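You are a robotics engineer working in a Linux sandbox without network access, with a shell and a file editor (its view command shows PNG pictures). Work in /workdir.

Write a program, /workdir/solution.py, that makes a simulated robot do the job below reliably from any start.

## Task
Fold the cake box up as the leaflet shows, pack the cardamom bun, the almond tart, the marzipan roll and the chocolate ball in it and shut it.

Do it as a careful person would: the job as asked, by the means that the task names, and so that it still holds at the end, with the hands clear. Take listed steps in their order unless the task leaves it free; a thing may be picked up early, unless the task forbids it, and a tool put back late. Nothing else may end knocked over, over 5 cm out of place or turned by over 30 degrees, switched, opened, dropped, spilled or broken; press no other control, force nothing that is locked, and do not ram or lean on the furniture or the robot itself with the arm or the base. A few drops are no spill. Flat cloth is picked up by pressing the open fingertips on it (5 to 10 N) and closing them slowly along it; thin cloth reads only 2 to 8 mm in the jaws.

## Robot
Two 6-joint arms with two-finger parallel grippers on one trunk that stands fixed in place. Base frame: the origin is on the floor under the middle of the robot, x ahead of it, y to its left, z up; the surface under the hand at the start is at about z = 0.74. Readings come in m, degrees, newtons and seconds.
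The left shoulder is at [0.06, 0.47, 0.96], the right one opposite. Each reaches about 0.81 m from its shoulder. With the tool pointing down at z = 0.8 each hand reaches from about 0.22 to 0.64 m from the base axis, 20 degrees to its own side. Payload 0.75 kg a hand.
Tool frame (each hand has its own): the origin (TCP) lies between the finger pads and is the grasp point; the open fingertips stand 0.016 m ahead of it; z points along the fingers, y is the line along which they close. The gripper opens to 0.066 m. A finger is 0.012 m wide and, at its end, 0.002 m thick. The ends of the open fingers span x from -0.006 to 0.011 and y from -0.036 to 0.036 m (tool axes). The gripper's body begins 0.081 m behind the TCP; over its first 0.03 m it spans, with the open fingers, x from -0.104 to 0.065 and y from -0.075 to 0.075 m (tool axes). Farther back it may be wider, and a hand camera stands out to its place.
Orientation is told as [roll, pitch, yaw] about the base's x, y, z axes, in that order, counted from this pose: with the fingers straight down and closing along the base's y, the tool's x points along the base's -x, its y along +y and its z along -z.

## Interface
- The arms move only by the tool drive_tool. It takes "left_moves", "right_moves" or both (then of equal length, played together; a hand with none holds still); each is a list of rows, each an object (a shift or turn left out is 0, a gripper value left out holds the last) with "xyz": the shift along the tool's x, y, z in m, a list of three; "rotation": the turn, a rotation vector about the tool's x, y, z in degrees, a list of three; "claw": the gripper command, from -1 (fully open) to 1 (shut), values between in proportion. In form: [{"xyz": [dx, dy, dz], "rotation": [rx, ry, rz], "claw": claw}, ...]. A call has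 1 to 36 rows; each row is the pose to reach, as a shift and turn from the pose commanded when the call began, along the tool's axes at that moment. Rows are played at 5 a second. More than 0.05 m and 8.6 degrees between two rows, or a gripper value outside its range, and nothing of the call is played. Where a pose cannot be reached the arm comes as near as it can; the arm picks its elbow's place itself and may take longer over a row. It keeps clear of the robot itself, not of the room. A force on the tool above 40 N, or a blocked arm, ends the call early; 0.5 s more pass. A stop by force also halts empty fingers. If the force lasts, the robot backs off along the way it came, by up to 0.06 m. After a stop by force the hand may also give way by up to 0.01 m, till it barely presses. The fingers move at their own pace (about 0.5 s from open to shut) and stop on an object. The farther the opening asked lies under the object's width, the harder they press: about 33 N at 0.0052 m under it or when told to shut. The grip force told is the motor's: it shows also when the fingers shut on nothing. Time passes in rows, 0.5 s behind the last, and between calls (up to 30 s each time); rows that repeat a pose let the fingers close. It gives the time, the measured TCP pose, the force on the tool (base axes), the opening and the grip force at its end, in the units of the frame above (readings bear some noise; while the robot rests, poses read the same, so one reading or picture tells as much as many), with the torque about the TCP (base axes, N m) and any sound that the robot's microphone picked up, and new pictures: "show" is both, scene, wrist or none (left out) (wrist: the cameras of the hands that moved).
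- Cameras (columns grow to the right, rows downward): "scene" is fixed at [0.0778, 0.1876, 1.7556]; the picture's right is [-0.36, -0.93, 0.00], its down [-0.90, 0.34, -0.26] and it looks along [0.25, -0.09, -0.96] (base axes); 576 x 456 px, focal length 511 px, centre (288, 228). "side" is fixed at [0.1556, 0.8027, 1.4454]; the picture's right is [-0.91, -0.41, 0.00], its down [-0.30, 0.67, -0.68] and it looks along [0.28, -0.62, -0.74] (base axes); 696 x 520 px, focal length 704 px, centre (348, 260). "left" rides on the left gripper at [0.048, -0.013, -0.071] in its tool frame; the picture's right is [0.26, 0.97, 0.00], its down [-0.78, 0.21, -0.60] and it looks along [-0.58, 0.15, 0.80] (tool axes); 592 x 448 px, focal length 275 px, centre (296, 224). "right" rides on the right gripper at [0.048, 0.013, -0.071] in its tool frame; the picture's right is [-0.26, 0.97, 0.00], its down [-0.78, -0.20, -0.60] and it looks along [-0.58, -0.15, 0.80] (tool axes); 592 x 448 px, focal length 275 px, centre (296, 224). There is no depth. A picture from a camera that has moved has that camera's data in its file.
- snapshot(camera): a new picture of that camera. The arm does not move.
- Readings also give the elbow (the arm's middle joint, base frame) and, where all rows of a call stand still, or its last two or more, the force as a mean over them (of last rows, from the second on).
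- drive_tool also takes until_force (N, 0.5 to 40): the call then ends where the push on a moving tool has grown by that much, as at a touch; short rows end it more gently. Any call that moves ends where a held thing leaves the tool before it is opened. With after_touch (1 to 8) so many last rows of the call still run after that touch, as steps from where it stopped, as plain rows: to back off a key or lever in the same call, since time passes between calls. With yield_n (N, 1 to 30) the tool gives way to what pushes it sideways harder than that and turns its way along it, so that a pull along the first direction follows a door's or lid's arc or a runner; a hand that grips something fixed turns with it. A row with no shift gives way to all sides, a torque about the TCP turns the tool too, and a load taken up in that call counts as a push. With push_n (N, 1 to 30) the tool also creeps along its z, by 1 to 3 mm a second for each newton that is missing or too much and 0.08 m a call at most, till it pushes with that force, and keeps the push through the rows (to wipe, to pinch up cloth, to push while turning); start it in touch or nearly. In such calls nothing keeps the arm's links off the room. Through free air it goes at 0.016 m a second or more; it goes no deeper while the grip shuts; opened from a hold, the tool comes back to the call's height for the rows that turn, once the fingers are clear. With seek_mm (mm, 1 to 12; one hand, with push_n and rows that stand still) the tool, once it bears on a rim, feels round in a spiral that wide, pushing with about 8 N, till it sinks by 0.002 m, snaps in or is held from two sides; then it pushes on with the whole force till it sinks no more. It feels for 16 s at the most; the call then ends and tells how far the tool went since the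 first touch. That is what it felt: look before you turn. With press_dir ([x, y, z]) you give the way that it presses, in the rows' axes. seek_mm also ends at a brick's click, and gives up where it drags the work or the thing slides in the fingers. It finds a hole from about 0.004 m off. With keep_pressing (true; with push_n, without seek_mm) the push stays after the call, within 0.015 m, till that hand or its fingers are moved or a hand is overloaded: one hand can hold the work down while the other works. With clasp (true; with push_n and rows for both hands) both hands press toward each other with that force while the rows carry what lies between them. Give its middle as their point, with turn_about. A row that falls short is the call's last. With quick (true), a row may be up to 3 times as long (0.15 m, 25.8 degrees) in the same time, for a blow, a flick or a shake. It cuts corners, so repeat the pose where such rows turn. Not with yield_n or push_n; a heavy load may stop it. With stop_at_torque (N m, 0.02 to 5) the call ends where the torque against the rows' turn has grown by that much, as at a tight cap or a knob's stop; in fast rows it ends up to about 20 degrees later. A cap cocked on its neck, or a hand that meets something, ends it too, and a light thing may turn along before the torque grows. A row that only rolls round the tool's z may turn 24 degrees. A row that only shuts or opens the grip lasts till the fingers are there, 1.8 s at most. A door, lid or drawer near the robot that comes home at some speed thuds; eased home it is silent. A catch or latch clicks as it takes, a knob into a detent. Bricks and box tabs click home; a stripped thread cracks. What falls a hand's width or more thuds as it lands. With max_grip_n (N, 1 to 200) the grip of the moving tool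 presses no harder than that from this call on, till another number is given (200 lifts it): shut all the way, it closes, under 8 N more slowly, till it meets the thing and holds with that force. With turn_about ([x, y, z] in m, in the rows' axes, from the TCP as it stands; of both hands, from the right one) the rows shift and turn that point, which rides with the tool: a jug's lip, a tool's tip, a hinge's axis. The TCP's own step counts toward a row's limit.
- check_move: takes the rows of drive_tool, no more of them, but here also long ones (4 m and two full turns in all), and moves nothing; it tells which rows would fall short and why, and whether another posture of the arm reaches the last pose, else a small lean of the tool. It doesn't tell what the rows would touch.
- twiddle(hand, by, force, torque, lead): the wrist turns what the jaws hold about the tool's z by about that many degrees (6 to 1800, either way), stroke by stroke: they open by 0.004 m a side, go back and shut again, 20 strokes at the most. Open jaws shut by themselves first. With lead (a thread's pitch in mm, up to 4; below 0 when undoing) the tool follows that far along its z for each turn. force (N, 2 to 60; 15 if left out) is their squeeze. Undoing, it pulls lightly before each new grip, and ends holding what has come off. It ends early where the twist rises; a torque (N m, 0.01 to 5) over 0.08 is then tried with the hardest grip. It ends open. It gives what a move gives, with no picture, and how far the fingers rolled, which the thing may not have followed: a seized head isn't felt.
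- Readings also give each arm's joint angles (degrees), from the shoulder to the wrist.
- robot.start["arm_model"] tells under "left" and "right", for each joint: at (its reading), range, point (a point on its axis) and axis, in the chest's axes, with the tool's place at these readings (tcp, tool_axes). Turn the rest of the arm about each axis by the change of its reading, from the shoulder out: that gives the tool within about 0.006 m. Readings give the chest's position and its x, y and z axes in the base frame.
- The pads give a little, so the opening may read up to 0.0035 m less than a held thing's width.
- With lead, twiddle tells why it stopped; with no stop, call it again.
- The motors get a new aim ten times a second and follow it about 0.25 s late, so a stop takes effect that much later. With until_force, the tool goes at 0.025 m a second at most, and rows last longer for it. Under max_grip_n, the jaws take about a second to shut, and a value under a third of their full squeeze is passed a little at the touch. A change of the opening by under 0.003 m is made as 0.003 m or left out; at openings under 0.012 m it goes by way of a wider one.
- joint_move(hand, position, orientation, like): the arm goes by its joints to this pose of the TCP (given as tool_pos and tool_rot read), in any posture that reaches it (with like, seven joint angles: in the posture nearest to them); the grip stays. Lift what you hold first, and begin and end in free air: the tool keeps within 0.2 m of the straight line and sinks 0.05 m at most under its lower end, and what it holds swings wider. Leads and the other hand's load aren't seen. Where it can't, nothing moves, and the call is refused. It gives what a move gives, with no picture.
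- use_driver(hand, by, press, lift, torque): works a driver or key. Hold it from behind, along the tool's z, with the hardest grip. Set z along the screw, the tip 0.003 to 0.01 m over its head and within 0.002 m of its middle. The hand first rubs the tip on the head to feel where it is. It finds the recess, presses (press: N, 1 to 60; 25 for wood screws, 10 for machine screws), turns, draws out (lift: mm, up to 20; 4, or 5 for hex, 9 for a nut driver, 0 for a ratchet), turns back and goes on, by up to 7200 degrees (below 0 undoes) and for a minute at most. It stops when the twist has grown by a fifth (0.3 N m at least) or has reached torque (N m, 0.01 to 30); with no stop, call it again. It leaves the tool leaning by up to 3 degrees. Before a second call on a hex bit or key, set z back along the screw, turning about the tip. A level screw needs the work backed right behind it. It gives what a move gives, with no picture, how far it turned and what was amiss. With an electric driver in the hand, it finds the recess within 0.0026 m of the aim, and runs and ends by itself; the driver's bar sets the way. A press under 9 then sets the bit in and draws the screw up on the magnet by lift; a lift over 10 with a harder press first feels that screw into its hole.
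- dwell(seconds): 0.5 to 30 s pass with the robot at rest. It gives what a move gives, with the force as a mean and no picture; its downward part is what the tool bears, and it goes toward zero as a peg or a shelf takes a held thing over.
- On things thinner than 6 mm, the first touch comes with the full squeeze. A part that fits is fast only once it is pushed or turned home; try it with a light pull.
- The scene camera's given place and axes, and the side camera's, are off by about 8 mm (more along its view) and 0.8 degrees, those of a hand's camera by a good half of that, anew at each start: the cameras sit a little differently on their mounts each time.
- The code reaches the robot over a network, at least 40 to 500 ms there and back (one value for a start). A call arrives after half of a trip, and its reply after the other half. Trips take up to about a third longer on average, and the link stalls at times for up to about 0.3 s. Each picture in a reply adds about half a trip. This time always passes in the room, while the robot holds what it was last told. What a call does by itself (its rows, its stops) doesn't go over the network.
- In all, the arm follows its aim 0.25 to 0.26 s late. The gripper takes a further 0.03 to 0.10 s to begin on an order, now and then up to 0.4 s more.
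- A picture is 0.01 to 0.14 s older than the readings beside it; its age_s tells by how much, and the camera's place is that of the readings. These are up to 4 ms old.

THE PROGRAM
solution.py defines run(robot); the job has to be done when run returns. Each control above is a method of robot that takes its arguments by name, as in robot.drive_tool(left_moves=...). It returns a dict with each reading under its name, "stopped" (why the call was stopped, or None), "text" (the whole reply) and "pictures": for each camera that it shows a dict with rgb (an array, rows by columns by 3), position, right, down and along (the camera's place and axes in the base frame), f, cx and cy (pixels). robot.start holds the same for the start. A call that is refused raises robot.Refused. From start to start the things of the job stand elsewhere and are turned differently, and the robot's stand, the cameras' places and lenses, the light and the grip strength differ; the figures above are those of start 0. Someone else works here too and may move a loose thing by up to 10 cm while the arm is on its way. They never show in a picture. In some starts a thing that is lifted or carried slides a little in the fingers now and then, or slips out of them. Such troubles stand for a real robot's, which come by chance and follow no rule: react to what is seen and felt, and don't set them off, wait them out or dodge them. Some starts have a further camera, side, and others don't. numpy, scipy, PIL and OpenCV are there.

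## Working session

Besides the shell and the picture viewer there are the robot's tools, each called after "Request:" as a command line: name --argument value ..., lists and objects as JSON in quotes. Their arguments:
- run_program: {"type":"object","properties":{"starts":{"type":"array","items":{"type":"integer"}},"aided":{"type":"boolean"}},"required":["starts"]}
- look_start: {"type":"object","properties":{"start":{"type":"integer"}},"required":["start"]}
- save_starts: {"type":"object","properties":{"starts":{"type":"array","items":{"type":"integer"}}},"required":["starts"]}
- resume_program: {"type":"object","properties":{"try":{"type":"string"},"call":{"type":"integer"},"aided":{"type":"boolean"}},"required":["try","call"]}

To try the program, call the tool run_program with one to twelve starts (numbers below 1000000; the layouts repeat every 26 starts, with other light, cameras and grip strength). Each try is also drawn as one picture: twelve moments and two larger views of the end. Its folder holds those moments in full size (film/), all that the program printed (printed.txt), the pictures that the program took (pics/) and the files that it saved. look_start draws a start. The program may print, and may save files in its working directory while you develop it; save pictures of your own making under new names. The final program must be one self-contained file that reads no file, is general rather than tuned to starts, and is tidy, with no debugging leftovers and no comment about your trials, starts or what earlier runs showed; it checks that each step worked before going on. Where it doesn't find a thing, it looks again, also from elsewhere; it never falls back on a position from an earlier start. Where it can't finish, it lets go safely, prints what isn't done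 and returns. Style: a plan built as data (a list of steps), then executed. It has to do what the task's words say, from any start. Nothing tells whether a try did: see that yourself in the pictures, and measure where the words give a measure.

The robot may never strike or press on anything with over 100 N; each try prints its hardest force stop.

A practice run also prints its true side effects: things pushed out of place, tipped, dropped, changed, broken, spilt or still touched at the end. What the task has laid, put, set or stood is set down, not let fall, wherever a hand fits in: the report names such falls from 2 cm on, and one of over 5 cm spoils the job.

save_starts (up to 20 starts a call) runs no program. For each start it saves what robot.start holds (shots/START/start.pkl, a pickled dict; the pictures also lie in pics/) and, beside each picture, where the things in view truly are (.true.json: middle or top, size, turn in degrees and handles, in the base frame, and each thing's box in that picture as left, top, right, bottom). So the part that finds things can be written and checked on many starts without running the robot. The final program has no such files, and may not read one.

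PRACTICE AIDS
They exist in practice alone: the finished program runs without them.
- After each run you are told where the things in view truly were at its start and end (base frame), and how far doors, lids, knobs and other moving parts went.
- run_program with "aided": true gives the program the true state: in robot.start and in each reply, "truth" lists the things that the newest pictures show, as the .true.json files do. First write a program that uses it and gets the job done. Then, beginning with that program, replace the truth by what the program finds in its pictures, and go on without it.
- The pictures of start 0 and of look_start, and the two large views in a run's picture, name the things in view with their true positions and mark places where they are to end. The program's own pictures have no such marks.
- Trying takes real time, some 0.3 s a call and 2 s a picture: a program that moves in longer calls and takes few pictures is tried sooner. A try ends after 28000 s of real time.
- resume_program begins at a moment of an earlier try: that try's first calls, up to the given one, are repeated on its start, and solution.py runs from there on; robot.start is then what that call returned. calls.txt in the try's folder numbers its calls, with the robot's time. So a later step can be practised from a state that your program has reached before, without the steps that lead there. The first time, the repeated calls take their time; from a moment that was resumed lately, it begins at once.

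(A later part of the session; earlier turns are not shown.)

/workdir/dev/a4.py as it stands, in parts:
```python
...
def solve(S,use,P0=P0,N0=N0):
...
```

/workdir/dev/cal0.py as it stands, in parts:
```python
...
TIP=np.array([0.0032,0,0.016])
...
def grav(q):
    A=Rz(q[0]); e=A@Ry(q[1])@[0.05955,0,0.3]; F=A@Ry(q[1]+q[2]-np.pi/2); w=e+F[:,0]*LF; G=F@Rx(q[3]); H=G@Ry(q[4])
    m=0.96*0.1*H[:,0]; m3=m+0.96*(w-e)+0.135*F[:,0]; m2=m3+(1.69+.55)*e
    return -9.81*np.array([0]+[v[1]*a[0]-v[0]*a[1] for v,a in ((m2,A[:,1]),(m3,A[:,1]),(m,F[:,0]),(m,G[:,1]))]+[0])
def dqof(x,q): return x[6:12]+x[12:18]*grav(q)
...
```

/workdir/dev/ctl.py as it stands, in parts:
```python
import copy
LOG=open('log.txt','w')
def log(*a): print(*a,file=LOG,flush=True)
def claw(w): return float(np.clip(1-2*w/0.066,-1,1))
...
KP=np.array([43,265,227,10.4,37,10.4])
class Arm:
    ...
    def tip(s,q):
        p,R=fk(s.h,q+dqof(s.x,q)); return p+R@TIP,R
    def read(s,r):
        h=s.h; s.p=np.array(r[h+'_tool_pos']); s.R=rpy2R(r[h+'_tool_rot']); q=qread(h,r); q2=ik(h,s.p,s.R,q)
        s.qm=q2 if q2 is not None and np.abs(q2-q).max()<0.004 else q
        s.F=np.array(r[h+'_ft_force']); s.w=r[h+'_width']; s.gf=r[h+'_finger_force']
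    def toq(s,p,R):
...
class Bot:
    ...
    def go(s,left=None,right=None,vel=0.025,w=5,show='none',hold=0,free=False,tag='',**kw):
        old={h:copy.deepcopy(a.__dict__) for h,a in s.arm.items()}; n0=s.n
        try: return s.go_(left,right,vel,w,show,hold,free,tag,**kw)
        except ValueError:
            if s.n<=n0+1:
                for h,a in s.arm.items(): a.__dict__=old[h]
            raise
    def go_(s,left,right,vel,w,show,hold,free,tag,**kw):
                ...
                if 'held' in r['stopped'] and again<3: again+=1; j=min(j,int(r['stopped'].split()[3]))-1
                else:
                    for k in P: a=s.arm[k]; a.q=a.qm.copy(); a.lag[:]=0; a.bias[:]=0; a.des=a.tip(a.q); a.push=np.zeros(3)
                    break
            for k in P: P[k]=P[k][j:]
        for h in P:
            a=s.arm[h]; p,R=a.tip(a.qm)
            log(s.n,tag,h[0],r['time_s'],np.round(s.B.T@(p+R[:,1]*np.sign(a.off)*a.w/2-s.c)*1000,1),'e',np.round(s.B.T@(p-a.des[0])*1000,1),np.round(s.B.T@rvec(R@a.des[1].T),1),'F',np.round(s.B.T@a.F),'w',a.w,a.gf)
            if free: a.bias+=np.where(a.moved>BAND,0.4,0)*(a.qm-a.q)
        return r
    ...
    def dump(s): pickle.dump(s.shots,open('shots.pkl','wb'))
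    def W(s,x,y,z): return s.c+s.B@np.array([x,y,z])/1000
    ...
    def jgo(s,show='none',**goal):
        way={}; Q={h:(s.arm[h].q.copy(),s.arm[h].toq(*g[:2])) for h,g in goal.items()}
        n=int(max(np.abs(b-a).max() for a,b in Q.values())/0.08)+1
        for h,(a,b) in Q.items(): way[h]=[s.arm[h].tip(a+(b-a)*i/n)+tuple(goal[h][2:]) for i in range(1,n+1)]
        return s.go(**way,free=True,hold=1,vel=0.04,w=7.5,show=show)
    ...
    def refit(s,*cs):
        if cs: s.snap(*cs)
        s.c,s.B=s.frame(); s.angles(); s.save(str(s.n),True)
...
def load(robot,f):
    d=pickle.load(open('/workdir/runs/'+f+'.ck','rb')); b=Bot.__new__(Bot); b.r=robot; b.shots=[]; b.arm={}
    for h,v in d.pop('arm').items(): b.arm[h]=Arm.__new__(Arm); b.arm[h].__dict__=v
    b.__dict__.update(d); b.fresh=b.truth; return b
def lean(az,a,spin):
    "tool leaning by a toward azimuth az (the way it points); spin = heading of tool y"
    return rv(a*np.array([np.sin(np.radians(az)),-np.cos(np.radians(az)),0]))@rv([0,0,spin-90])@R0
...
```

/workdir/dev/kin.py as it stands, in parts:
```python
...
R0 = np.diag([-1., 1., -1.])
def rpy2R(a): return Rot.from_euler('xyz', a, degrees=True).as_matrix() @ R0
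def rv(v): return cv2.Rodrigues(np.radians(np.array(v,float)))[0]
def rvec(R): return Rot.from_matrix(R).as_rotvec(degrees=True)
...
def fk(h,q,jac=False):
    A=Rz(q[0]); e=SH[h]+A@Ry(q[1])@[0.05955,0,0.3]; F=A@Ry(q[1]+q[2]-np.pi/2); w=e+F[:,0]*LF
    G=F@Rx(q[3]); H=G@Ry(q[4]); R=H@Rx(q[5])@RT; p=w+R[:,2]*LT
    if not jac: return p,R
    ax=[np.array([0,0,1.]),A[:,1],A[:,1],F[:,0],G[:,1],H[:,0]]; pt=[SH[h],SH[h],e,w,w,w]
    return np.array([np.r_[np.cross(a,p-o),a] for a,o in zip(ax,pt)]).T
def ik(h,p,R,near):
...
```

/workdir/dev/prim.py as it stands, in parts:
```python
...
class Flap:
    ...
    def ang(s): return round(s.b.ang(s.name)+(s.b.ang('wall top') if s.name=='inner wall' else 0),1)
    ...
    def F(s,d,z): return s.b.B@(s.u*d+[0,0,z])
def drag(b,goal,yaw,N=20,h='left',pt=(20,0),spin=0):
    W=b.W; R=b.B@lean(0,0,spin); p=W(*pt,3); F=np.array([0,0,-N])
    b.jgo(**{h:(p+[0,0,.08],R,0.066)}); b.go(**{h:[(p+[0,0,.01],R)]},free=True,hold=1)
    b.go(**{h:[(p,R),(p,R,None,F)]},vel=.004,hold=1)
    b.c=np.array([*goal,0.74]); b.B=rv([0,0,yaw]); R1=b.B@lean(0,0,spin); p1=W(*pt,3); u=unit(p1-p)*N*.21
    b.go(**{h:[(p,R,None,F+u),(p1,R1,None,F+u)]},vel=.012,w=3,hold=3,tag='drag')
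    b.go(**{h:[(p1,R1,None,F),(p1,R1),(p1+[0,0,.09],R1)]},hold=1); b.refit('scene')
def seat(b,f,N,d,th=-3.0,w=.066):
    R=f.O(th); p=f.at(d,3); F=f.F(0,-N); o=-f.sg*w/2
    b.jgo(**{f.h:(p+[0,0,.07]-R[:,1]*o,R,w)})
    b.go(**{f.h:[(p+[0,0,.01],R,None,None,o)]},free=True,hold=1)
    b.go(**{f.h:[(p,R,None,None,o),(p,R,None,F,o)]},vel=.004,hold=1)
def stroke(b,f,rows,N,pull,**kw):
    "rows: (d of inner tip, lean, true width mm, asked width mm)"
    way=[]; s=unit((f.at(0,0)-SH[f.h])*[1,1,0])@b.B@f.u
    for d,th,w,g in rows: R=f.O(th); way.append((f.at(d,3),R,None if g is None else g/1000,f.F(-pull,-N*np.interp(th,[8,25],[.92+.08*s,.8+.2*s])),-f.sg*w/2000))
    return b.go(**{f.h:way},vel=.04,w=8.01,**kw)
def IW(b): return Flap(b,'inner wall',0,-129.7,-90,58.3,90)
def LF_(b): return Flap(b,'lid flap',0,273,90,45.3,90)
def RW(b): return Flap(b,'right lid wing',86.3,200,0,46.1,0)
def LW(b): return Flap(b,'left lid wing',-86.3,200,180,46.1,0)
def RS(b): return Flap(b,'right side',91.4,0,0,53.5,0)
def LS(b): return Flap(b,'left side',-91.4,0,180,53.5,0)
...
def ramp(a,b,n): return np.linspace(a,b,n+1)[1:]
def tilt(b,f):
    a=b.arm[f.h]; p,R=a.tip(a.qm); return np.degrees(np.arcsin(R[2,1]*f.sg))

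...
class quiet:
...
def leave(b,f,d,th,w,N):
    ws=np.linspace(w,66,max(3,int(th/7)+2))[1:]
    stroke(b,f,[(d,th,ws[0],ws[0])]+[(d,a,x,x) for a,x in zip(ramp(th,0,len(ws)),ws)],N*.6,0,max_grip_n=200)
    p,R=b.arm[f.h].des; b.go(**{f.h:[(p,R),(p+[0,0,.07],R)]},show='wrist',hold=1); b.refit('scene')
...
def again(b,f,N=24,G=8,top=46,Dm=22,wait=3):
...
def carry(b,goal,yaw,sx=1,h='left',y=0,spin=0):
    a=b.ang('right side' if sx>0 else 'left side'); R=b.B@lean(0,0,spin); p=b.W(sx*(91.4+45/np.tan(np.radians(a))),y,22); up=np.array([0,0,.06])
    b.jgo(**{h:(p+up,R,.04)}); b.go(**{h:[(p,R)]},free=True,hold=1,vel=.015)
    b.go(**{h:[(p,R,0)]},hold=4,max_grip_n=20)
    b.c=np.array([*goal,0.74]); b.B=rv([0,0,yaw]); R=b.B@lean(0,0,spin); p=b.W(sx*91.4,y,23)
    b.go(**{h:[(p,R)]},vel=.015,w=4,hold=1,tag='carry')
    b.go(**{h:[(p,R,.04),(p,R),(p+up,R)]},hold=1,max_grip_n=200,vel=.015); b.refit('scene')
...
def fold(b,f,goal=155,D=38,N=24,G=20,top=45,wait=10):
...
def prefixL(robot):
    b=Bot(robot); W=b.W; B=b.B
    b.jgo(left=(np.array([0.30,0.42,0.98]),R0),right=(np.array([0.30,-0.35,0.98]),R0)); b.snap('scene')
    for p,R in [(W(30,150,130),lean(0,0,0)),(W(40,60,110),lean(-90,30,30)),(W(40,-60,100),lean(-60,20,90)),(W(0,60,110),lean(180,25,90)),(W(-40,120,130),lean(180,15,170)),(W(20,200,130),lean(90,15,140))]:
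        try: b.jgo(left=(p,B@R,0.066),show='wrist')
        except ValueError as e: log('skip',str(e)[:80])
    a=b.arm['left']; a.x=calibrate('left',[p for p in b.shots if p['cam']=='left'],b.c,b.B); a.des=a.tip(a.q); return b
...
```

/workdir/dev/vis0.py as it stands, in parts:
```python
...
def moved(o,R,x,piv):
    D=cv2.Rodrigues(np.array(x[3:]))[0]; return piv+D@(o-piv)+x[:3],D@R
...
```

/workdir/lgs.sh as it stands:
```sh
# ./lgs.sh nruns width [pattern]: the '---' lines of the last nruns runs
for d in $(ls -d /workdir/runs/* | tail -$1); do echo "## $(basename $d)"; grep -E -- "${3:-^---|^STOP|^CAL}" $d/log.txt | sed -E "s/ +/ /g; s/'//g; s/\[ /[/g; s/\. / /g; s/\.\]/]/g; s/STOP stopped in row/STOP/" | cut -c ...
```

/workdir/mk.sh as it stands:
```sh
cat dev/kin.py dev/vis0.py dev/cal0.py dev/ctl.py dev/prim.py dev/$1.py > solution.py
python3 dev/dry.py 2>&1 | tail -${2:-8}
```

```bash
cd /workdir; ./lgs.sh 3 200 '^---|^STOP'
```

```text
## 055_start28
--- rs 28 9 4 n29 a-6.8 T-4.8 -19.1/7 t-3.3 F22 => 0.0 
--- rs 28 13 4 n29 a-6.8 T-5.0 -20.3/12 t-3.5 F18 => 0.0 
--- rs 22 7 4 n18 a-6.8 T-5.8 -25.1/5 t-4.2 F13 => 0.0 
STOP 2 (left hand): the force on the tool passed i
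STOP 2 (left hand): the force on the tool passed i
STOP 2 (left hand): the force on the tool passed i
STOP 2 (left hand): the force on the tool passed i
--- lf 30 11 6 n45 a-7.6 T-4.8 -21.9/10 t-4.7 F36 => 0.0 
STOP 2 (left hand): the force on the tool passed i
STOP 2 (left hand): the force on the tool passed i
STOP 2 (left hand): the force on the tool passed i
STOP 9 (left hand): the force on the tool passed i
--- lf 28 9 4 n33 a-6.8 T-5.7 -17.8/4 t-4.7 F7 => 0.1 
--- lf 28 13 4 n26 a-2.8 T-2.0 1.1/12 t-2.2 F24 |1.1/11 F25 t1 |0.8/13 F23 t7 3.2 |-18.7/1 F20 t12 -12.2 => 0.1 
--- rlw 22 7 4 n18 a-6.8 T-6.1 -21.3/7 t-4.8 F10 => 0.0 
--- rlw 30 11 6 n29 a-7.6 T-5.4 -23.0/9 t-4.5 F21 => 0.0 
--- rlw 28 9 4 n29 a-6.8 T-5.3 -18.3/8 t-4.3 F20 => 0.1 
--- LS left hand would fall short: row 1, 2, 3, 4 (row 1: the arm would meet the robots body; s
--- LW left hand would fall short: row 1, 2, 3, 4 (row 1: the arm would meet the robots body; s
STOP 2 (left hand): the force on the tool passed i
STOP 2 (left hand): the force on the tool passed i
STOP 2 (left hand): the force on the tool passed i
STOP 3 (left hand): the force on the tool passed i
STOP 3 (left hand): the force on the tool passed i
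STOP 3 (left hand): the force on the tool passed i
STOP 4 (left hand): the force on the tool passed i
--- iw 30 11 6 n45 a-7.6 T-4.7 -14.2/1 t-3.1 F1 => 0.4 0.1
--- iw 28 9 4 n30 a-3.6 T-2.1 0.1/7 t-2.4 F30 |-0.2/8 F27 t2 |-0.5/7 F23 t7 5.1 |-1.1/8 F22 t12 5.9 |-1.4/8 F26 t18 6.8 |-2.3/7 F28 t27 8.8 |-5.6/8 F28 t40 11.8 => 20.5 0.3
## 055_start48
--- rs 28 9 4 n30 a-6.8 T-5.1 -22.3/7 t-3.8 F21 => 0.0 
--- rs 28 13 4 n38 a-2.8 T-1.9 1.4/12 t-2.1 F31 |1.4/12 F28 t1 |1.1/10 F26 t6 3.7 |0.7/12 F27 t11 4.3 |0.1/11 F25 t16 4.8 |-0.9/10 F30 t27 5.3 |-57.5/25 F23 t36 -25.3 => 11.0 
STOP 2 (left hand): the force on the tool passed i
STOP 2 (left hand): the force on the tool passed i
STOP 2 (left hand): the force on the tool passed i
STOP 2 (left hand): the force on the tool passed i
STOP 5 (left hand): the force on the tool passed i
--- lf 22 7 4 n45 a-5.2 T-3.9 -11.2/1 t-3.6 F6 => 0.0 
STOP 2 (left hand): the force on the tool passed i
STOP 2 (left hand): the force on the tool passed i
STOP 2 (left hand): the force on the tool passed i
STOP 2 (left hand): the force on the tool passed i
STOP 2 (left hand): the force on the tool passed i
STOP 2 (left hand): the force on the tool passed i
STOP 3 (left hand): the force on the tool passed i
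STOP 4 (left hand): the force on the tool passed i
--- lf 30 11 6 n45 a-7.6 T-5.0 -3.9/0 t-6.2 F6 => 0.1 
STOP 2 (left hand): the force on the tool passed i
STOP 5 (left hand): the force on the tool passed i
--- lf 28 9 4 n35 a-6.8 T-5.3 -22.1/1 t-5.0 F8 => 0.0 
--- rlw 28 13 4 n27 a-6.8 T-5.9 -20.7/11 t-4.6 F20 => 0.0 
--- rlw 22 7 4 n18 a-6.8 T-6.6 -23.5/6 t-4.8 F11 => 0.0 
--- rlw 30 11 6 n32 a-7.6 T-5.2 -25.2/10 t-4.8 F23 => 0.0 
--- LS left hand would fall short: row 3, 4 (row 3: the arm would meet the robots body; short b
--- LW left hand would fall short: row 10, 11 (row 10: the arm would meet the robots body; shor
--- IW left out of reach [0.3994 -0.0121 0.7414] [-57.0212 70.8951 27.7055 5.4395 81.9509 
## 055_start50
STOP 2 (left hand): the force on the tool passed i
STOP 3 (left hand): the force on the tool passed i
STOP 3 (left hand): the force on the tool passed i
STOP 4 (left hand): the force on the tool passed i
--- rs 28 9 4 n41 a-6.8 T-4.9 -1.7/0 t-3.6 F-2 => 0.0 
--- rs 28 13 4 n26 a-6.8 T-5.0 -18.7/11 t-3.6 F21 => 0.0 
--- rs 22 7 4 n22 a-3.6 T-2.8 0.3/6 t-2.4 F20 |0.3/5 F18 t2 |0.0/6 F17 t8 4.0 |-0.4/7 F20 t13 4.4 |-1.1/6 F22 t18 4.9 |-1.7/5 F22 t29 5.6 |-52.4/0 F19 t40 -25.6 => 14.1 
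--- lf 30 11 6 n24 a-7.6 T-4.9 -29.5/10 t-5.7 F27 => 0.0 
--- lf 28 9 4 n27 a-6.0 T-4.6 -16.3/9 t-4.4 F22 => 0.0 
--- lf 28 13 4 n33 a-5.2 T-3.4 -6.5/11 t-3.3 F30 |-6.8/14 F32 t2 |-7.1/12 F24 t7 2.3 |-7.1/12 F27 t12 1.9 |-42.8/0 F19 t17 -16.4 => 1.1 
--- RW left hand would fall short: row 3, 4, 5 (row 3: the arm cant take that pose from this po
STOP 2 (left hand): the force on the tool passed i
STOP 2 (left hand): the force on the tool passed i
STOP 2 (left hand): the force on the tool passed i
STOP 2 (left hand): the force on the tool passed i
STOP 2 (left hand): the force on the tool passed i
STOP 2 (left hand): the force on the tool passed i
STOP 3 (left hand): the force on the tool passed i
STOP 4 (left hand): the force on the tool passed i
--- ls 30 11 6 n45 a-6.8 T-3.8 -9.9/0 t-4.4 F3 => 0.0 
STOP 1 (left hand): the force on the tool passed i
--- ls 28 9 4 n17 a-6.8 T-5.5 -4.1/0 t-5.6 F1 => 0.0 
STOP 1 (left hand): the force on the tool passed i
--- ls 28 13 4 n21 a-6.8 T-4.4 -19.4/0 t-4.3 F-1 => 0.0 
STOP 2 (left hand): the force on the tool passed i
--- llw 22 7 4 n10 a-6.8 T-6.1 -5.2/7 t-5.0 F32 |0.6/1 F10 t-5 => 0.2 
STOP 2 (left hand): the force on the tool passed i
STOP 2 (left hand): the force on the tool passed i
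STOP 2 (left hand): the force on the tool passed i
STOP 2 (left hand): the force on the tool passed i
STOP 2 (left hand): the force on the tool passed i
STOP 2 (left hand): the force on the tool passed i
STOP 2 (left hand): the force on the tool passed i
STOP 2 (left hand): the force on the tool passed i
STOP 3 (left hand): the force on the tool passed i
STOP 4 (left hand): the force on the tool passed i
--- llw 30 11 6 n45 a-7.6 T-5.0 -9.9/0 t-6.0 F3 => 0.4 
STOP 2 (left hand): the force on the tool passed i
STOP 2 (left hand): the force on the tool passed i
STOP 2 (left hand): the force on the tool passed i
STOP 2 (left hand): the force on the tool passed i
STOP 2 (left hand): the force on the tool passed i
STOP 2 (left hand): the force on the tool passed i
STOP 2 (left hand): the force on the tool passed i
STOP 3 (left hand): the force on the tool passed i
STOP 4 (left hand): the force on the tool passed i
--- llw 28 9 4 n45 a-6.8 T-5.1 -3.2/0 t-5.3 F1 => 0.4 
STOP 2 (left hand): the force on the tool passed i
STOP 3 (left hand): the force on the tool passed i
STOP 5 (left hand): the force on the tool passed i
--- iw 28 13 4 n36 a-4.4 T-2.8 -5.9/0 t-1.6 F2 => 0.3 0.3
--- iw 22 7 4 n18 a-6.8 T-4.5 -17.1/6 t-3.5 F12 => 0.1 -0.1
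STOP 2 (left hand): the force on the tool passed i
STOP 3 (left hand): the force on the tool passed i
STOP 3 (left hand): the force on the tool passed i
STOP 4 (left hand): the force on the tool passed i
--- iw 30 11 6 n45 a-7.6 T-3.2 -6.2/0 t-3.0 F-0 => 0.0 -0.3
```

```bash
cd /workdir
python3 - <<'E'
s=open('dev/ctl.py').read()
s=s.replace("s.F=np.array(r[h+'_ft_force']);","s.F=np.array(r[h+'_ft_force']); s.T=np.array(r.get(h+'_ft_torque',[0,0,0]));")
s=s.replace("            if free: a.bias+=","            DATA.append(dict(h=h,tag=tag,qc=ik(h,*a.cmd,a.qm),qm=a.qm,q=a.q,F=a.F,T=a.T,lag=a.lag.copy(),push=a.push,moved=a.moved.copy(),stop=r['stopped'],w=a.w,gf=a.gf,x=a.x))\n            if free: a.bias+=")
s=s.replace("LOG=open","DATA=[]\nLOG=open")
open('dev/ctl.py','w').write(s)
E
cat > dev/e38.py <<'E'
def run(robot):
    b=prefixL(robot); A=b.arm['left']; rng=np.random.default_rng(1)
    try:
        for x,y,spin in ((40,0,0),(0,200,90),(-40,60,45),(40,240,0)):
            R=b.B@lean(0,0,spin); p=b.W(x,y,3)
            b.jgo(left=(p+[0,0,.07],R,.06))
            for d in ((0,0,.09),(0,0,.05),(.02,0,.05),(0,.02,.05),(-.02,0,.05),(0,-.02,.05),(0,0,.01)): b.go(left=[(p+d,R)],hold=2,tag='free')
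            for n in (0,6,12,18): b.go(left=[(p,R,None,[0,0,-n])],hold=2,tag='press',vel=.004)
            for t in (-1.5,-3,0,1.5,3,0): b.go(left=[(p,R@rv([t,0,0]),None,[0,0,-18])],hold=2,tag='tilt')
            for f in ((0,0,-12),(0,0,-6)): b.go(left=[(p,R,None,f)],hold=2,tag='press')
            b.go(left=[(p,R),(p+[0,0,.06],R)],hold=2,tag='free')
    finally: pickle.dump(DATA,open('data.pkl','wb'))
E
cat dev/kin.py dev/vis0.py dev/cal0.py dev/ctl.py dev/prim.py dev/e38.py > solution.py; python3 -m py_compile solution.py
```

```text
(no output)
```

Request:
run_program --starts '[28,31]' --aided true

```text
start 28: the program ran to its end; ended at 226 s after 183 calls; force stops 0; side effects: none; picture: runs/056_start28/film.png
truly, at the start (base frame, m): cake box middle [0.364, 0.149, 0.741], turned -4.0 degrees; cardamom bun middle [0.411, -0.212, 0.757], turned -89.0 degrees; cake box inside top [0.364, 0.151, 0.743], turned -4.0 degrees; almond tart middle [0.505, -0.293, 0.757], turned -5.0 degrees; marzipan roll middle [0.504, -0.206, 0.756], turned 6.0 degrees; chocolate ball middle [0.41, -0.295, 0.759], turned -89.0 degrees; cake box left front ear middle [0.239, 0.055, 0.741], turned to -0.0 degrees (shut 90.0, open 0.0); cake box front wall middle [0.357, 0.046, 0.741], turned to -0.0 degrees (shut 90.0, open 0.0); cake box wall top middle [0.355, 0.017, 0.741], turned to -0.0 degrees (shut 90.0, open 0.0); cake box left side middle [0.246, 0.158, 0.741], turned to -0.0 degrees (shut 90.0, open 0.0); cake box inner wall middle [0.353, -0.013, 0.741], turned to -0.0 degrees (shut 90.0, open 0.0); cake tray middle [0.459, -0.251, 0.745], turned -89.0 degrees; cake box left back ear middle [0.253, 0.26, 0.741], turned to 0.0 degrees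 (shut 90.0, open 0.0); cake box right front ear middle [0.475, 0.039, 0.741], turned to -0.0 degrees (shut 90.0, open 0.0); cake box back wall middle [0.371, 0.252, 0.741], turned to -0.0 degrees (shut 90.0, open 0.0); cake box right side middle [0.482, 0.141, 0.741], turned to -0.0 degrees (shut 90.0, open 0.0)
truly, at the end (base frame, m): cake box middle [0.36, 0.15, 0.742], turned -5.0 degrees; cardamom bun middle [0.411, -0.212, 0.757], turned -89.0 degrees; cake box inside top [0.36, 0.152, 0.743], turned -5.0 degrees; almond tart middle [0.505, -0.293, 0.757], turned -5.0 degrees; marzipan roll middle [0.504, -0.206, 0.756], turned 6.0 degrees; chocolate ball middle [0.41, -0.295, 0.759], turned -89.0 degrees; cake box lid middle [0.376, 0.351, 0.741], turned to 0.0 degrees (shut 90.0, open 0.0); cake box right lid wing middle [0.483, 0.346, 0.742], turned to 0.1 degrees (shut 90.0, open 0.0); cake box lid flap middle [0.384, 0.444, 0.742], turned to 0.1 degrees (shut 90.0, open 0.0); cake box back wall middle [0.368, 0.253, 0.742], turned to -0.0 degrees (shut 90.0, open 0.0); cake box left lid wing middle [0.27, 0.363, 0.742], turned to 0.0 degrees (shut 90.0, open 0.0); cake box right back ear middle [0.486, 0.243, 0.742], turned to 0.0 degrees (shut 90.0, open 0.0); cake box left back ear middle [0.251, 0.262, 0.742], turned to 0.0 degrees (shut 90.0, open 0.0); cake box right side middle [0.478, 0.141, 0.742], turned to 0.0 degrees (shut 90.0, open 0.0); cake box left side middle [0.242, 0.16, 0.742], turned to 0.0 degrees (shut 90.0, open 0.0); cake tray middle [0.459, -0.251, 0.745], turned -89.0 degrees
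truly, parts that move: cake box left front ear turns from 90 (shut) to 0 (open) degrees: -0 at the start, -0 to -0 on the way, 0 at the end; cake box front wall turns from 90 (shut) to 0 (open) degrees: -0 at the start, -0 to -0 on the way, 0 at the end; cake box wall top turns from 90 (shut) to 0 (open) degrees: -0 at the start, -0 to -0 on the way, -0 at the end; cake box left side turns from 90 (shut) to 0 (open) degrees: -0 at the start, -0 to -0 on the way, 0 at the end; cake box inner wall turns from 90 (shut) to 0 (open) degrees: -0 at the start, -0 to -0 on the way, -0 at the end; cake box left back ear turns from 90 (shut) to 0 (open) degrees: 0 at the start, 0 to 0 on the way, 0 at the end; cake box right front ear turns from 90 (shut) to 0 (open) degrees: -0 at the start, -0 to -0 on the way, 0 at the end; cake box back wall turns from 90 (shut) to 0 (open) degrees: -0 at the start, -0 to -0 on the way, -0 at the end

start 31: the program ran to its end; ended at 204 s after 183 calls; force stops 0; side effects: none; picture: runs/056_start31/film.png
truly, at the start (base frame, m): cake box middle [0.344, 0.155, 0.741], turned 11.0 degrees; cardamom bun middle [0.414, -0.102, 0.757], turned -127.0 degrees; cake box inside top [0.343, 0.156, 0.743], turned 11.0 degrees; almond tart middle [0.439, -0.224, 0.757], turned -43.0 degrees; marzipan roll middle [0.491, -0.155, 0.756], turned -32.0 degrees; chocolate ball middle [0.362, -0.167, 0.759], turned -127.0 degrees; cake tray middle [0.428, -0.163, 0.745], turned -127.0 degrees; cake box front wall middle [0.364, 0.053, 0.741], turned to -0.0 degrees (shut 90.0, open 0.0); cake box wall top middle [0.37, 0.024, 0.741], turned to -0.0 degrees (shut 90.0, open 0.0); cake box inner wall middle [0.376,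 -0.005, 0.741], turned to -0.0 degrees (shut 90.0, open 0.0); cake box left side middle [0.228, 0.131, 0.741], turned to 0.0 degrees (shut 90.0, open 0.0); cake box left front ear middle [0.248, 0.031, 0.741], turned to -0.0 degrees (shut 90.0, open 0.0); cake box right side middle [0.459, 0.178, 0.741], turned to -0.0 degrees (shut 90.0, open 0.0); cake box right front ear middle [0.48, 0.078, 0.741], turned to -0.0 degrees (shut 90.0, open 0.0); cake box back wall middle [0.323, 0.256, 0.741], turned to -0.0 degrees (shut 90.0, open 0.0); cake box left back ear middle [0.208, 0.232, 0.741], turned to 0.0 degrees (shut 90.0, open 0.0)
truly, at the end (base frame, m): cake box middle [0.337, 0.157, 0.742], turned 11.0 degrees; cardamom bun middle [0.414, -0.102, 0.757], turned -127.0 degrees; cake box inside top [0.336, 0.159, 0.743], turned 11.0 degrees; almond tart middle [0.439, -0.224, 0.757], turned -43.0 degrees; marzipan roll middle [0.491, -0.155, 0.756], turned -32.0 degrees; chocolate ball middle [0.362, -0.167, 0.759], turned -127.0 degrees; cake box lid middle [0.297, 0.355, 0.741], turned to 0.0 degrees (shut 90.0, open 0.0); cake box right lid wing middle [0.401, 0.379, 0.742], turned to 0.1 degrees (shut 90.0, open 0.0); cake box lid flap middle [0.278, 0.446, 0.742], turned to 0.1 degrees (shut 90.0, open 0.0); cake box back wall middle [0.316, 0.259, 0.742], turned to -0.0 degrees (shut 90.0, open 0.0); cake box right back ear middle [0.432, 0.281, 0.742], turned to 0.0 degrees (shut 90.0, open 0.0); cake box left lid wing middle [0.191, 0.337, 0.742], turned to 0.0 degrees (shut 90.0, open 0.0); cake box left back ear middle [0.201, 0.234, 0.742], turned to 0.0 degrees (shut 90.0, open 0.0); cake box right side middle [0.452, 0.181, 0.742], turned to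 0.0 degrees (shut 90.0, open 0.0); cake box left side middle [0.221, 0.134, 0.742], turned to 0.0 degrees (shut 90.0, open 0.0); cake tray middle [0.428, -0.163, 0.745], turned -127.0 degrees
truly, parts that move: cake box front wall turns from 90 (shut) to 0 (open) degrees: -0 at the start, -0 to -0 on the way, 0 at the end; cake box wall top turns from 90 (shut) to 0 (open) degrees: -0 at the start, -0 to -0 on the way, -0 at the end; cake box inner wall turns from 90 (shut) to 0 (open) degrees: -0 at the start, -0 to -0 on the way, -0 at the end; cake box left side turns from 90 (shut) to 0 (open) degrees: 0 at the start, 0 to 0 on the way, 0 at the end; cake box left front ear turns from 90 (shut) to 0 (open) degrees: -0 at the start, -0 to -0 on the way, 0 at the end; cake box right side turns from 90 (shut) to 0 (open) degrees: -0 at the start, -0 to -0 on the way, 0 at the end; cake box right front ear turns from 90 (shut) to 0 (open) degrees: -0 at the start, -0 to -0 on the way, 0 at the end; cake box back wall turns from 90 (shut) to 0 (open) degrees: -0 at the start, -0 to -0 on the way, -0 at the end
```

```bash
cd /workdir; cat > dev/a7.py <<'E'
import sys,glob
exec(open('dev/kin.py').read()); exec(open('dev/cal0.py').read())
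for f in sorted(glob.glob('runs/056*/data.pkl')):
    D=[d for d in pickle.load(open(f,'rb')) if d['h']=='left' and not d['stop']]
    tau=np.array([fk('left',d['qm'],True).T@np.r_[d['F'],d['T']] for d in D]); dq=np.array([d['qc']-d['qm'] for d in D]); g=np.array([grav(d['qm']) for d in D])
    print(f,len(D))
    for j in range(6):
        X=np.c_[dq[:,j],g[:,j],np.ones(len(D))]; c=np.linalg.lstsq(X,-tau[:,j],rcond=None)[0]; r=-tau[:,j]-X@c
        fr=np.array([d['tag']=='free' and abs(d['lag'][j])>1e-3 for d in D]); sg=np.array([np.sign(d['lag'][j]) for d in D])
        print(j,np.round(c,3),'res',round(r.std(),3),'| free: dq+ %.2f+-%.2f dq- %.2f+-%.2f deg'%(*[v for s in (1,-1) for v in (np.degrees(dq[fr&(sg==s),j]).mean(),np.degrees(dq[fr&(sg==s),j]).std())],),'g',np.round([g[:,j].min(),g[:,j].max()],2))
E
python3 dev/a7.py
```

```text
runs/056_start28/data.pkl 91
0 [47.527  0.    -0.12 ] res 0.427 | free: dq+ 0.16+-0.23 dq- -0.04+-0.17 deg g [-0. -0.]
1 [144.644  -0.223   2.742] res 2.133 | free: dq+ 0.68+-0.25 dq- -1.28+-0.22 deg g [3.06 8.57]
2 [324.921   0.076   0.26 ] res 1.707 | free: dq+ 0.26+-0.31 dq- -0.54+-0.25 deg g [2.26 4.05]
3 [-0.755  0.949 -0.064] res 0.184 | free: dq+ 0.99+-0.39 dq- 0.39+-0.09 deg g [-0.18  0.35]
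4 [-106.789   -1.833   -0.015] res 1.334 | free: dq+ 0.39+-0.18 dq- -0.12+-0.21 deg g [-0.36  0.29]
5 [1.205 0.    0.035] res 0.066 | free: dq+ -0.42+-0.45 dq- -0.71+-0.37 deg g [-0. -0.]
runs/056_start31/data.pkl 91
0 [99.781  0.    -0.199] res 0.37 | free: dq+ 0.12+-0.08 dq- -0.04+-0.10 deg g [-0. -0.]
1 [128.298   0.116   0.025] res 2.436 | free: dq+ 0.91+-0.13 dq- -1.00+-0.38 deg g [3.05 8.17]
2 [366.114  -0.13    0.45 ] res 1.477 | free: dq+ 0.44+-0.13 dq- -0.57+-0.14 deg g [1.78 4.05]
3 [-1.493  0.541 -0.064] res 0.203 | free: dq+ 0.94+-0.58 dq- 0.21+-0.10 deg g [-0.14  0.28]
4 [-121.259   -1.767   -0.033] res 1.337 | free: dq+ 0.25+-0.16 dq- -0.17+-0.13 deg g [-0.32  0.31]
5 [1.73  0.    0.043] res 0.062 | free: dq+ -0.44+-0.57 dq- -0.75+-0.42 deg g [-0. -0.]
```

```bash
cd /workdir && cat > dev/a8.py <<'E'
import sys,glob
exec(open('dev/kin.py').read()); exec(open('dev/cal0.py').read())
np.set_printoptions(precision=2,linewidth=220)
for s in (0,2,5,7,11,13,19,24):
    r=pickle.load(open(f'shots/{s}/start.pkl','rb')); print(s,r['left_tool_pos'],r['left_tool_rot'],r['right_tool_pos'],r['right_tool_rot'],r['left_ft_force'])
D=[d for d in pickle.load(open('runs/056_start28/data.pkl','rb')) if d['h']=='left' and not d['stop']]
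for d in D[7:28]:
    print(d['tag'][:4].ljust(4),np.degrees(d['qc']-d['qm']),'F',d['F'],'T',d['T'],'tau',-fk('left',d['qm'],True).T@np.r_[d['F'],d['T']])
E
python3 dev/a8.py | sed -E 's/ +/ /g'
```

```text
0 [0.3185, 0.1558, 1.0332] [0.5, 0.3, -0.1] [0.3894, -0.1515, 0.9806] [-0.5, 0.6, 0.0] [-0.2, 1.2, -0.3]
2 [0.3399, 0.0996, 0.981] [0.6, 0.3, -0.1] [0.4671, -0.2869, 0.9739] [-0.3, 0.7, 0.0] [0.0, 0.1, 0.6]
5 [0.3476, 0.067, 1.0381] [0.6, 0.5, -0.1] [0.458, -0.276, 0.9714] [-0.3, 0.7, 0.1] [-0.4, 0.7, 1.5]
7 [0.2678, 0.1126, 1.0753] [0.6, 0.3, 0.0] [0.3707, -0.1932, 0.9829] [-0.5, 0.5, 0.1] [-1.0, 0.2, 0.2]
11 [0.3293, 0.13, 1.0022] [0.6, 0.5, -0.1] [0.2781, -0.0814, 1.0763] [-0.6, 0.3, 0.1] [-1.2, 0.0, 0.6]
13 [0.3957, 0.1348, 0.9672] [0.5, 0.5, -0.1] [0.3814, -0.1703, 0.9803] [-0.5, 0.5, 0.0] [0.9, -0.7, 0.0]
19 [0.3478, 0.066, 0.9831] [0.7, 0.5, -0.1] [0.4381, -0.3873, 1.0097] [-0.2, 0.7, 0.1] [-0.3, 0.7, 0.6]
24 [0.329, 0.1317, 1.0373] [0.5, 0.4, 0.0] [0.4136, -0.2503, 1.0245] [-0.4, 0.5, 0.1] [0.0, -0.5, 0.7]
 [ 0.01 0.56 -0.31 0.2 -0.34 0.11] F [-9.3 9.4 2.3] T [ 0.3 0.22 -0.04] tau [-0.13 -1.02 -4.41 -0.09 -3. -0.05]
free [ 0.11 -1.53 -0.52 0.34 0.35 -0.06] F [-0.1 1. -7.3] T [-0.3 -0.19 0. ] tau [-0.31 -3.2 -1.88 -0.01 0.17 0.01]
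free [ 0.11 0.98 -0.09 0.36 0.05 0.06] F [ 2.1 -2.5 4.3] T [ 0.33 0.17 -0.01] tau [ 0.17 2.18 1.93 -0.07 0.32 -0.02]
free [ 0.2 1.16 -1.18 0.51 0.7 -0.41] F [-11.2 9.5 2.5] T [-0.19 -0.31 -0.05] tau [ 0.27 -0.64 -4.21 0.03 -2.56 -0.04]
free [-0.05 -1.06 -0.09 0.45 -0.29 -0.55] F [ 10.9 -10. -4.2] T [0.27 0.24 0. ] tau [ 0.11 -0.07 4.1 -0.03 2.58 -0.01]
free [-0.22 -1.2 0.12 0.36 -0.3 -0.43] F [ 8. -8.5 -4.8] T [0.19 0.32 0.05] tau [ 0.09 -0.81 2.79 0.13 1.95 0.04]
free [-0.13 0.99 -0.8 0.51 0.48 -0.4 ] F [-9.9 9.8 1.9] T [-0.29 -0.2 0.03] tau [ 0.04 -0.83 -4.11 0.13 -2.43 0.04]
free [ 0.58 0.53 0.43 0.24 -0.16 0.38] F [ 2.1 -1.6 3.9] T [0.2 0.35 0.09] tau [-0.24 1.97 1.55 0.07 0.15 0.08]
pres [ 0.21 0.66 0.43 0.49 -0.37 -0.24] F [ 1.5 -1.3 4.2] T [ 0.32 0.22 -0.01] tau [-0.04 2.01 1.38 -0.1 0.03 -0.02]
pres [ 0.21 1.03 0.59 0.24 -0.17 -0.07] F [ 2.5 -2.8 9.3] T [ 0.19 -0.11 0.11] tau [ 0.03 5.12 3.59 -0.09 0.73 0.1 ]
pres [ 0.19 1.44 0.76 0.17 -0.03 -0.16] F [ 0.5 0.1 12.1] T [-0.05 -0.6 -0.09] tau [-0.11 6.27 3.42 -0.45 0.57 -0.09]
pres [ 0.19 1.83 0.99 0.01 0. -0.16] F [ 7.1 -5.3 16.1] T [ 0.4 -0.34 -0.07] tau [-0.44 9.38 7.19 -0.68 1.78 -0.08]
tilt [-0.27 0.97 1.24 0.67 -0.4 -0.33] F [12.1 -9.2 8.8] T [0.23 0.6 0.09] tau [-0.91 6.62 7.42 -0.12 2.48 0.08]
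tilt [-0.36 1.05 1.28 0.71 -0.44 -0.49] F [12.3 -8.6 9.7] T [0.21 0.65 0.13] tau [-1.22 6.95 7.55 -0.19 2.43 0.12]
tilt [ 0.27 2.12 0.2 0.29 0.26 -0.09] F [-8. 5.3 12.8] T [-0.17 -0.65 -0.04] tau [ 0.85 4.7 -0.16 -0.02 -1.28 -0.03]
tilt [ 0.34 2.09 0.42 0.25 -0.15 0.15] F [-9.4 7.9 15.9] T [-0.15 -0.69 0.02] tau [ 0.36 5.63 -0.51 -0.15 -1.89 0.03]
tilt [ 0.32 2.26 0.2 0.42 -0.04 0.16] F [-10.6 7.9 17. ] T [-0.12 -0.74 0.04] tau [ 0.72 6. -0.57 -0.04 -2.11 0.05]
tilt [ 0.05 1.2 0.78 0.32 -0.72 -0.07] F [ 5.5 -4.4 14.1] T [ 0.33 -0.13 0.05] tau [-0.35 7.92 5.88 -0.39 1.27 0.04]
pres [ 0.07 0.43 0.36 0.49 -0.52 -0.05] F [ 1.2 -1.4 7.5] T [ 0.22 -0.17 0.09] tau [-0.01 3.87 2.43 -0.16 0.34 0.09]
pres [ 0.08 -0.39 0.07 0.4 -0.31 -0.06] F [ 1.6 -0.6 -0.4] T [0.1 0.22 0.07] tau [-0.39 -0.1 0.29 0. 0.08 0.07]
free [ 0.14 -1.61 -0.25 0.58 0.15 -0.11] F [-1.7 0.5 -7.5] T [-0.29 -0.23 0.05] tau [ 0.34 -3.42 -2.13 0.24 0.03 0.06]
```

```bash
cd /workdir && cat > dev/a7.py <<'E'
import sys,glob
exec(open('dev/kin.py').read()); exec(open('dev/cal0.py').read())
from scipy.optimize import least_squares
np.set_printoptions(precision=2,linewidth=220)
for f,s in (('runs/056_start28/data.pkl',2),('runs/056_start31/data.pkl',5)):
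    D=[d for d in pickle.load(open(f,'rb')) if d['h']=='left' and not d['stop']]
    r=pickle.load(open(f'shots/{s}/start.pkl','rb')); p0=np.array(r['left_tool_pos']); Rs=rpy2R(r['left_tool_rot']); E=R0@Rs.T
    def dqs(t):
        out=[]
        for d in D:
            p,R=fk('left',d['qc']); out.append(ik('left',p0+t+E@(p-p0),E@R,d['qm'])-d['qm'])
        return np.array(out)
    free=np.array([d['tag']=='free' for d in D]); g=np.array([grav(d['qm']) for d in D])
    def model(x,mode):
        dq=dqs(x[:3]*1e-3); tau=dq*np.r_[x[3:9]]+g*np.r_[0,x[9],x[10],x[11],x[11],0]; F=[]
        for d,t in zip(D,tau):
            J=fk('left',d['qm'],True); F.append(-np.linalg.solve(J.T,t)[:3] if mode==0 else -np.linalg.solve(J[:3,:3].T,t[:3]))
        return np.array(F),dq
    Fr=np.array([d['F'] for d in D])
    for mode in (0,1):
        x0=np.r_[0,0,0,43,265,227,78,37,10,0,0,0.]
        res=least_squares(lambda x: np.r_[(model(x,mode)[0]-Fr).ravel(),(x-x0)/[5,5,5,50,200,200,20,10,2,.5,.5,.5]],x0)
        print(mode,res.x,'rms',np.sqrt(np.mean(res.fun[:-12].reshape(-1,3)**2,0)))
    dq=np.degrees(dqs(res.x[:3]*0)); lag=np.array([d['lag'] for d in D])
    for j in range(6):
        m=free&(np.abs(lag[:,j])>.9*np.abs(lag[:,j]).max()); sg=np.sign(lag[m,j]); X=np.c_[sg,sg*np.abs(g[m,j]),g[m,j],np.ones(m.sum())]
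        c=np.linalg.solve(X.T@X+np.eye(4)*1e-3,X.T@dq[m,j]); print(j,m.sum(),'band,band/g,sag/g,const',c,'res',np.std(X@c-dq[m,j]).round(2))
E
python3 dev/a7.py
```

```text
0 [ -4.34   2.97   1.65  23.74 142.94 165.91  89.09  57.36  11.86   0.27  -1.49  -1.11] rms [3.75 2.62 2.94]
1 [ -2.14   2.13   0.46  29.43 125.65 191.83  78.    37.    10.     0.29  -0.69   0.  ] rms [4.   2.63 4.98]
0 31 band,band/g,sag/g,const [0.09 0.   0.   0.08] res 0.2
1 32 band,band/g,sag/g,const [ 0.4   0.09 -0.09  0.44] res 0.19
2 32 band,band/g,sag/g,const [ 0.15  0.06 -0.22  0.74] res 0.29
3 32 band,band/g,sag/g,const [ 0.24 -8.04  8.37  0.39] res 0.17
4 32 band,band/g,sag/g,const [ 0.22  1.7  -5.22 -0.65] res 0.22
5 30 band,band/g,sag/g,const [ 0.14  0.    0.   -0.33] res 0.33
0 [ -2.28   1.91   5.83  61.99 140.49 180.32  63.19  64.81  13.17   0.36  -0.58  -1.37] rms [2.61 2.33 3.28]
1 [ -2.52   1.24   2.87  92.57 112.57 179.51  78.    37.    10.     0.26  -0.41   0.  ] rms [3.37 2.55 6.28]
0 31 band,band/g,sag/g,const [ 0.08  0.    0.   -0.02] res 0.1
1 31 band,band/g,sag/g,const [ 0.62  0.08 -0.28  1.94] res 0.14
2 32 band,band/g,sag/g,const [ 0.53 -0.03 -0.01  0.  ] res 0.16
3 32 band,band/g,sag/g,const [  0.39 -12.12  13.43   0.57] res 0.16
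4 31 band,band/g,sag/g,const [ 0.19  1.84 -4.8  -1.1 ] res 0.31
5 30 band,band/g,sag/g,const [ 0.21  0.    0.   -0.61] res 0.32
```

```bash
cd /workdir && cat > dev/a8.py <<'E'
import sys,glob
exec(open('dev/kin.py').read()); exec(open('dev/cal0.py').read())
for f in sorted(glob.glob('runs/056*/data.pkl')):
    D=[d for d in pickle.load(open(f,'rb')) if d['h']=='left' and not d['stop']]; o=[]
    for d in D:
        if d['tag'] not in('press','tilt'):
            if o: print(' | '.join(o)); o=[]
            continue
        p,R=fk('left',d['qm']+dqof(d['x'],d['qm'])); p=p+R@TIP; t=np.degrees(np.arcsin(R[2,1])); z=(p[2]-.74)*1000; h=30*R[2,1]
        o.append(f"{z-h:.1f},{z+h:.1f} F{d['F'][2]:.0f} T{d['T']@R[:,0]:.2f}")
E
python3 dev/a8.py
```

```text
2.7,2.5 F4 T0.24 | 2.2,2.1 F9 T-0.10 | 2.1,2.0 F12 T-0.60 | 2.1,2.0 F16 T-0.31 | 1.9,2.8 F9 T0.61 | 1.9,4.2 F10 T0.66 | 3.0,2.1 F13 T-0.66 | 4.5,2.2 F16 T-0.70 | 5.8,2.1 F17 T-0.75 | 2.9,2.2 F14 T-0.11 | 2.8,2.3 F8 T-0.16 | 2.7,2.5 F-0 T0.23
2.8,2.7 F14 T-0.42 | 3.0,2.5 F21 T-0.70 | 3.0,2.5 F21 T-0.46 | 2.9,2.5 F23 T-0.84 | 2.3,3.5 F17 T0.58 | 2.3,4.9 F19 T0.75 | 3.0,2.6 F18 T-0.85 | 4.6,2.7 F18 T-0.81 | 6.1,2.6 F23 T-0.82 | 3.1,2.6 F13 T-0.21 | 3.1,2.7 F12 T-0.27 | 3.2,2.9 F8 T-0.30
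2.1,2.5 F5 T0.06 | 1.9,2.3 F10 T-0.22 | 1.9,2.3 F11 T-0.42 | 2.0,2.2 F16 T-0.59 | 1.7,3.0 F14 T0.60 | 1.7,4.7 F19 T0.60 | 2.3,2.1 F10 T-0.43 | 3.7,2.1 F16 T-0.61 | 5.2,2.0 F18 T-0.59 | 2.0,2.1 F16 T-0.38 | 2.0,2.1 F9 T-0.30 | 2.1,2.2 F7 T-0.43
3.2,2.9 F13 T0.09 | 3.0,2.8 F17 T-0.05 | 2.7,2.7 F24 T-0.06 | 2.7,2.7 F26 T0.26 | 2.7,3.9 F17 T1.04 | 2.9,5.8 F20 T0.89 | 3.2,2.9 F17 T-0.87 | 4.4,2.9 F20 T-0.90 | 6.0,2.8 F21 T-0.85 | 3.0,2.8 F14 T-0.11 | 2.9,2.9 F10 T0.30 | 3.0,3.2 F0 T-0.20
3.1,3.0 F9 T-0.04 | 3.1,3.0 F12 T-0.23 | 3.0,2.9 F15 T-0.30 | 2.9,2.9 F18 T-0.63 | 2.4,3.6 F15 T0.72 | 2.3,4.9 F16 T0.70 | 3.1,2.6 F16 T-0.67 | 4.8,3.0 F17 T-0.68 | 6.1,2.7 F20 T-0.69 | 3.1,2.8 F17 T-0.30 | 3.1,2.8 F7 T-0.33 | 3.2,2.9 F-0 T0.04
3.2,2.9 F14 T-0.58 | 3.1,2.8 F18 T-0.90 | 3.0,2.9 F18 T-0.80 | 3.0,2.8 F19 T-0.58 | 2.9,4.2 F13 T0.61 | 2.8,5.6 F18 T0.78 | 3.4,3.0 F14 T-0.86 | 4.8,2.8 F20 T-1.05 | 6.3,3.0 F23 T-0.99 | 3.6,3.1 F13 T-0.05 | 3.1,3.1 F10 T-0.18 | 3.1,3.1 F12 T-0.05
2.4,2.9 F11 T0.27 | 2.4,2.7 F11 T-0.31 | 2.3,2.6 F17 T-0.68 | 2.3,2.5 F19 T-0.79 | 2.6,4.0 F13 T0.55 | 2.6,5.3 F13 T0.50 | 2.7,2.9 F14 T-0.64 | 3.8,2.5 F15 T-0.74 | 5.6,2.7 F17 T-0.78 | 2.6,2.9 F9 T0.17 | 2.6,3.1 F4 T0.10 | 2.8,3.0 F2 T-0.15
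3.3,3.1 F13 T-0.01 | 3.0,3.0 F18 T-0.57 | 2.9,2.9 F20 T-0.34 | 2.9,2.8 F22 T-0.50 | 2.8,3.8 F15 T0.91 | 3.2,6.3 F19 T0.98 | 3.8,3.1 F16 T-0.75 | 5.1,3.2 F18 T-0.80 | 6.6,3.2 F20 T-0.76 | 3.8,3.1 F18 T-0.31 | 3.4,3.1 F10 T-0.11 | 3.6,3.3 F-3 T-0.35
```

```bash
cd /workdir && cat >> dev/prim.py <<'E'
def first4(b,f,N=25,G=10,D=4,stops=(10,21,32)):
    A=b.arm[f.h]; L=f.L; w=min(66,L+D+5); w1=L+D; a=-1.; n=10; seat(b,f,n,-D,a,w/1000)
    drop=lambda: -np.radians(tilt(b,f))*w; tq=lambda: A.T@A.R[:,0]*f.sg
    T0=None; o=[]
    for i in range(16):
        e=N-A.F[2]; ready=abs(e)<4
        if ready and T0 is None and a<-1.2: T0=tq()
        if T0 is not None: o.append(f'{drop():.1f}:{tq()-T0:.2f}')
        if T0 is not None and (abs(tq()-T0)>.35 and drop()>1.9 or drop()>2.9) and e<6: break
        n=np.clip(n+np.clip(e*.9,-6,6),3,40)
        if e<8: a-=np.clip((2.2-drop())*.6,.25,.6)
        if stroke(b,f,[(-D,a,w,None)],n,0,hold=1)['stopped']: n=8
    o=[f'n{n:.0f} a{a:.1f} T{T0 or 0:.1f}']+o[-3:]
    stroke(b,f,[(-D,a,w,w1-5),(-D,a,(w+w1)/2,w1-5),(-D,a,w1,w1-5)],n,0,hold=6,max_grip_n=G)
    o+=[f'| {A.w*1000-w1:.1f}/{A.gf:.0f} {drop():.1f} F{A.F[2]:.0f}']; w=A.w*1000
    for c in stops:
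        if A.gf<3: break
        stroke(b,f,[(-D,x,w,None) for x in ramp(a,c,12 if a<0 else 7)],n,0,hold=1,show='wrist'); a=c
        o+=[f'|{A.w*1000-w1:.1f}/{A.gf:.0f} F{A.F[2]:.0f} {f.ang()-tilt(b,f):.1f}']; w=A.w*1000
        n=np.clip(n+np.clip((N-A.F[2])*.5,-4,4),3,40)
    leave(b,f,-D,max(a,1),A.w*1000,n); log('---',''.join(k[0] for k in f.name.split()),G,*o,'=>',f.ang(),b.ang('wall top') if 'inner' in f.name else ''); return f.ang()>7
def away(b,h='left'):
    p,R=b.arm[h].des; b.go(**{h:[(p,R,.066),(p+[0,0,.08],R)]},max_grip_n=200); b.refit('scene')
E
cat > dev/e39.py <<'E'
def run(robot):
    b=prefixL(robot); k=0
    def do(F,home):
        for i in range(4):
            try:
                if np.linalg.norm(b.c[:2]-home)>.018 or abs(rvec(b.B)[2])>8:
                    if b.ang('right side')>50: carry(b,home,0)
                    else: drag(b,home,0,pt=(0,30),spin=90)
                if first4(b,F(b),G=(10,8,12,10)[i]): return True
            except ValueError as e: log('---',F.__name__,str(e)[:90]); away(b); break
    with quiet():
        if do(RS,(.35,.17)):
            for i in range(3):
                if b.ang('right side')<60: again(b,RS(b),wait=1)
            for goal,wait in ((148,10),(156,10),(156,50),(163,10)): fold(b,RS(b),goal,wait=wait)
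        do(RW,(.35,.15)); do(LF_,(.35,.15))
        for F in (LS,LW,IW): do(F,(.405,.2))
E
cat dev/kin.py dev/vis0.py dev/cal0.py dev/ctl.py dev/prim.py dev/e39.py > solution.py; python3 -m py_compile solution.py
```

```text
(no output)
```

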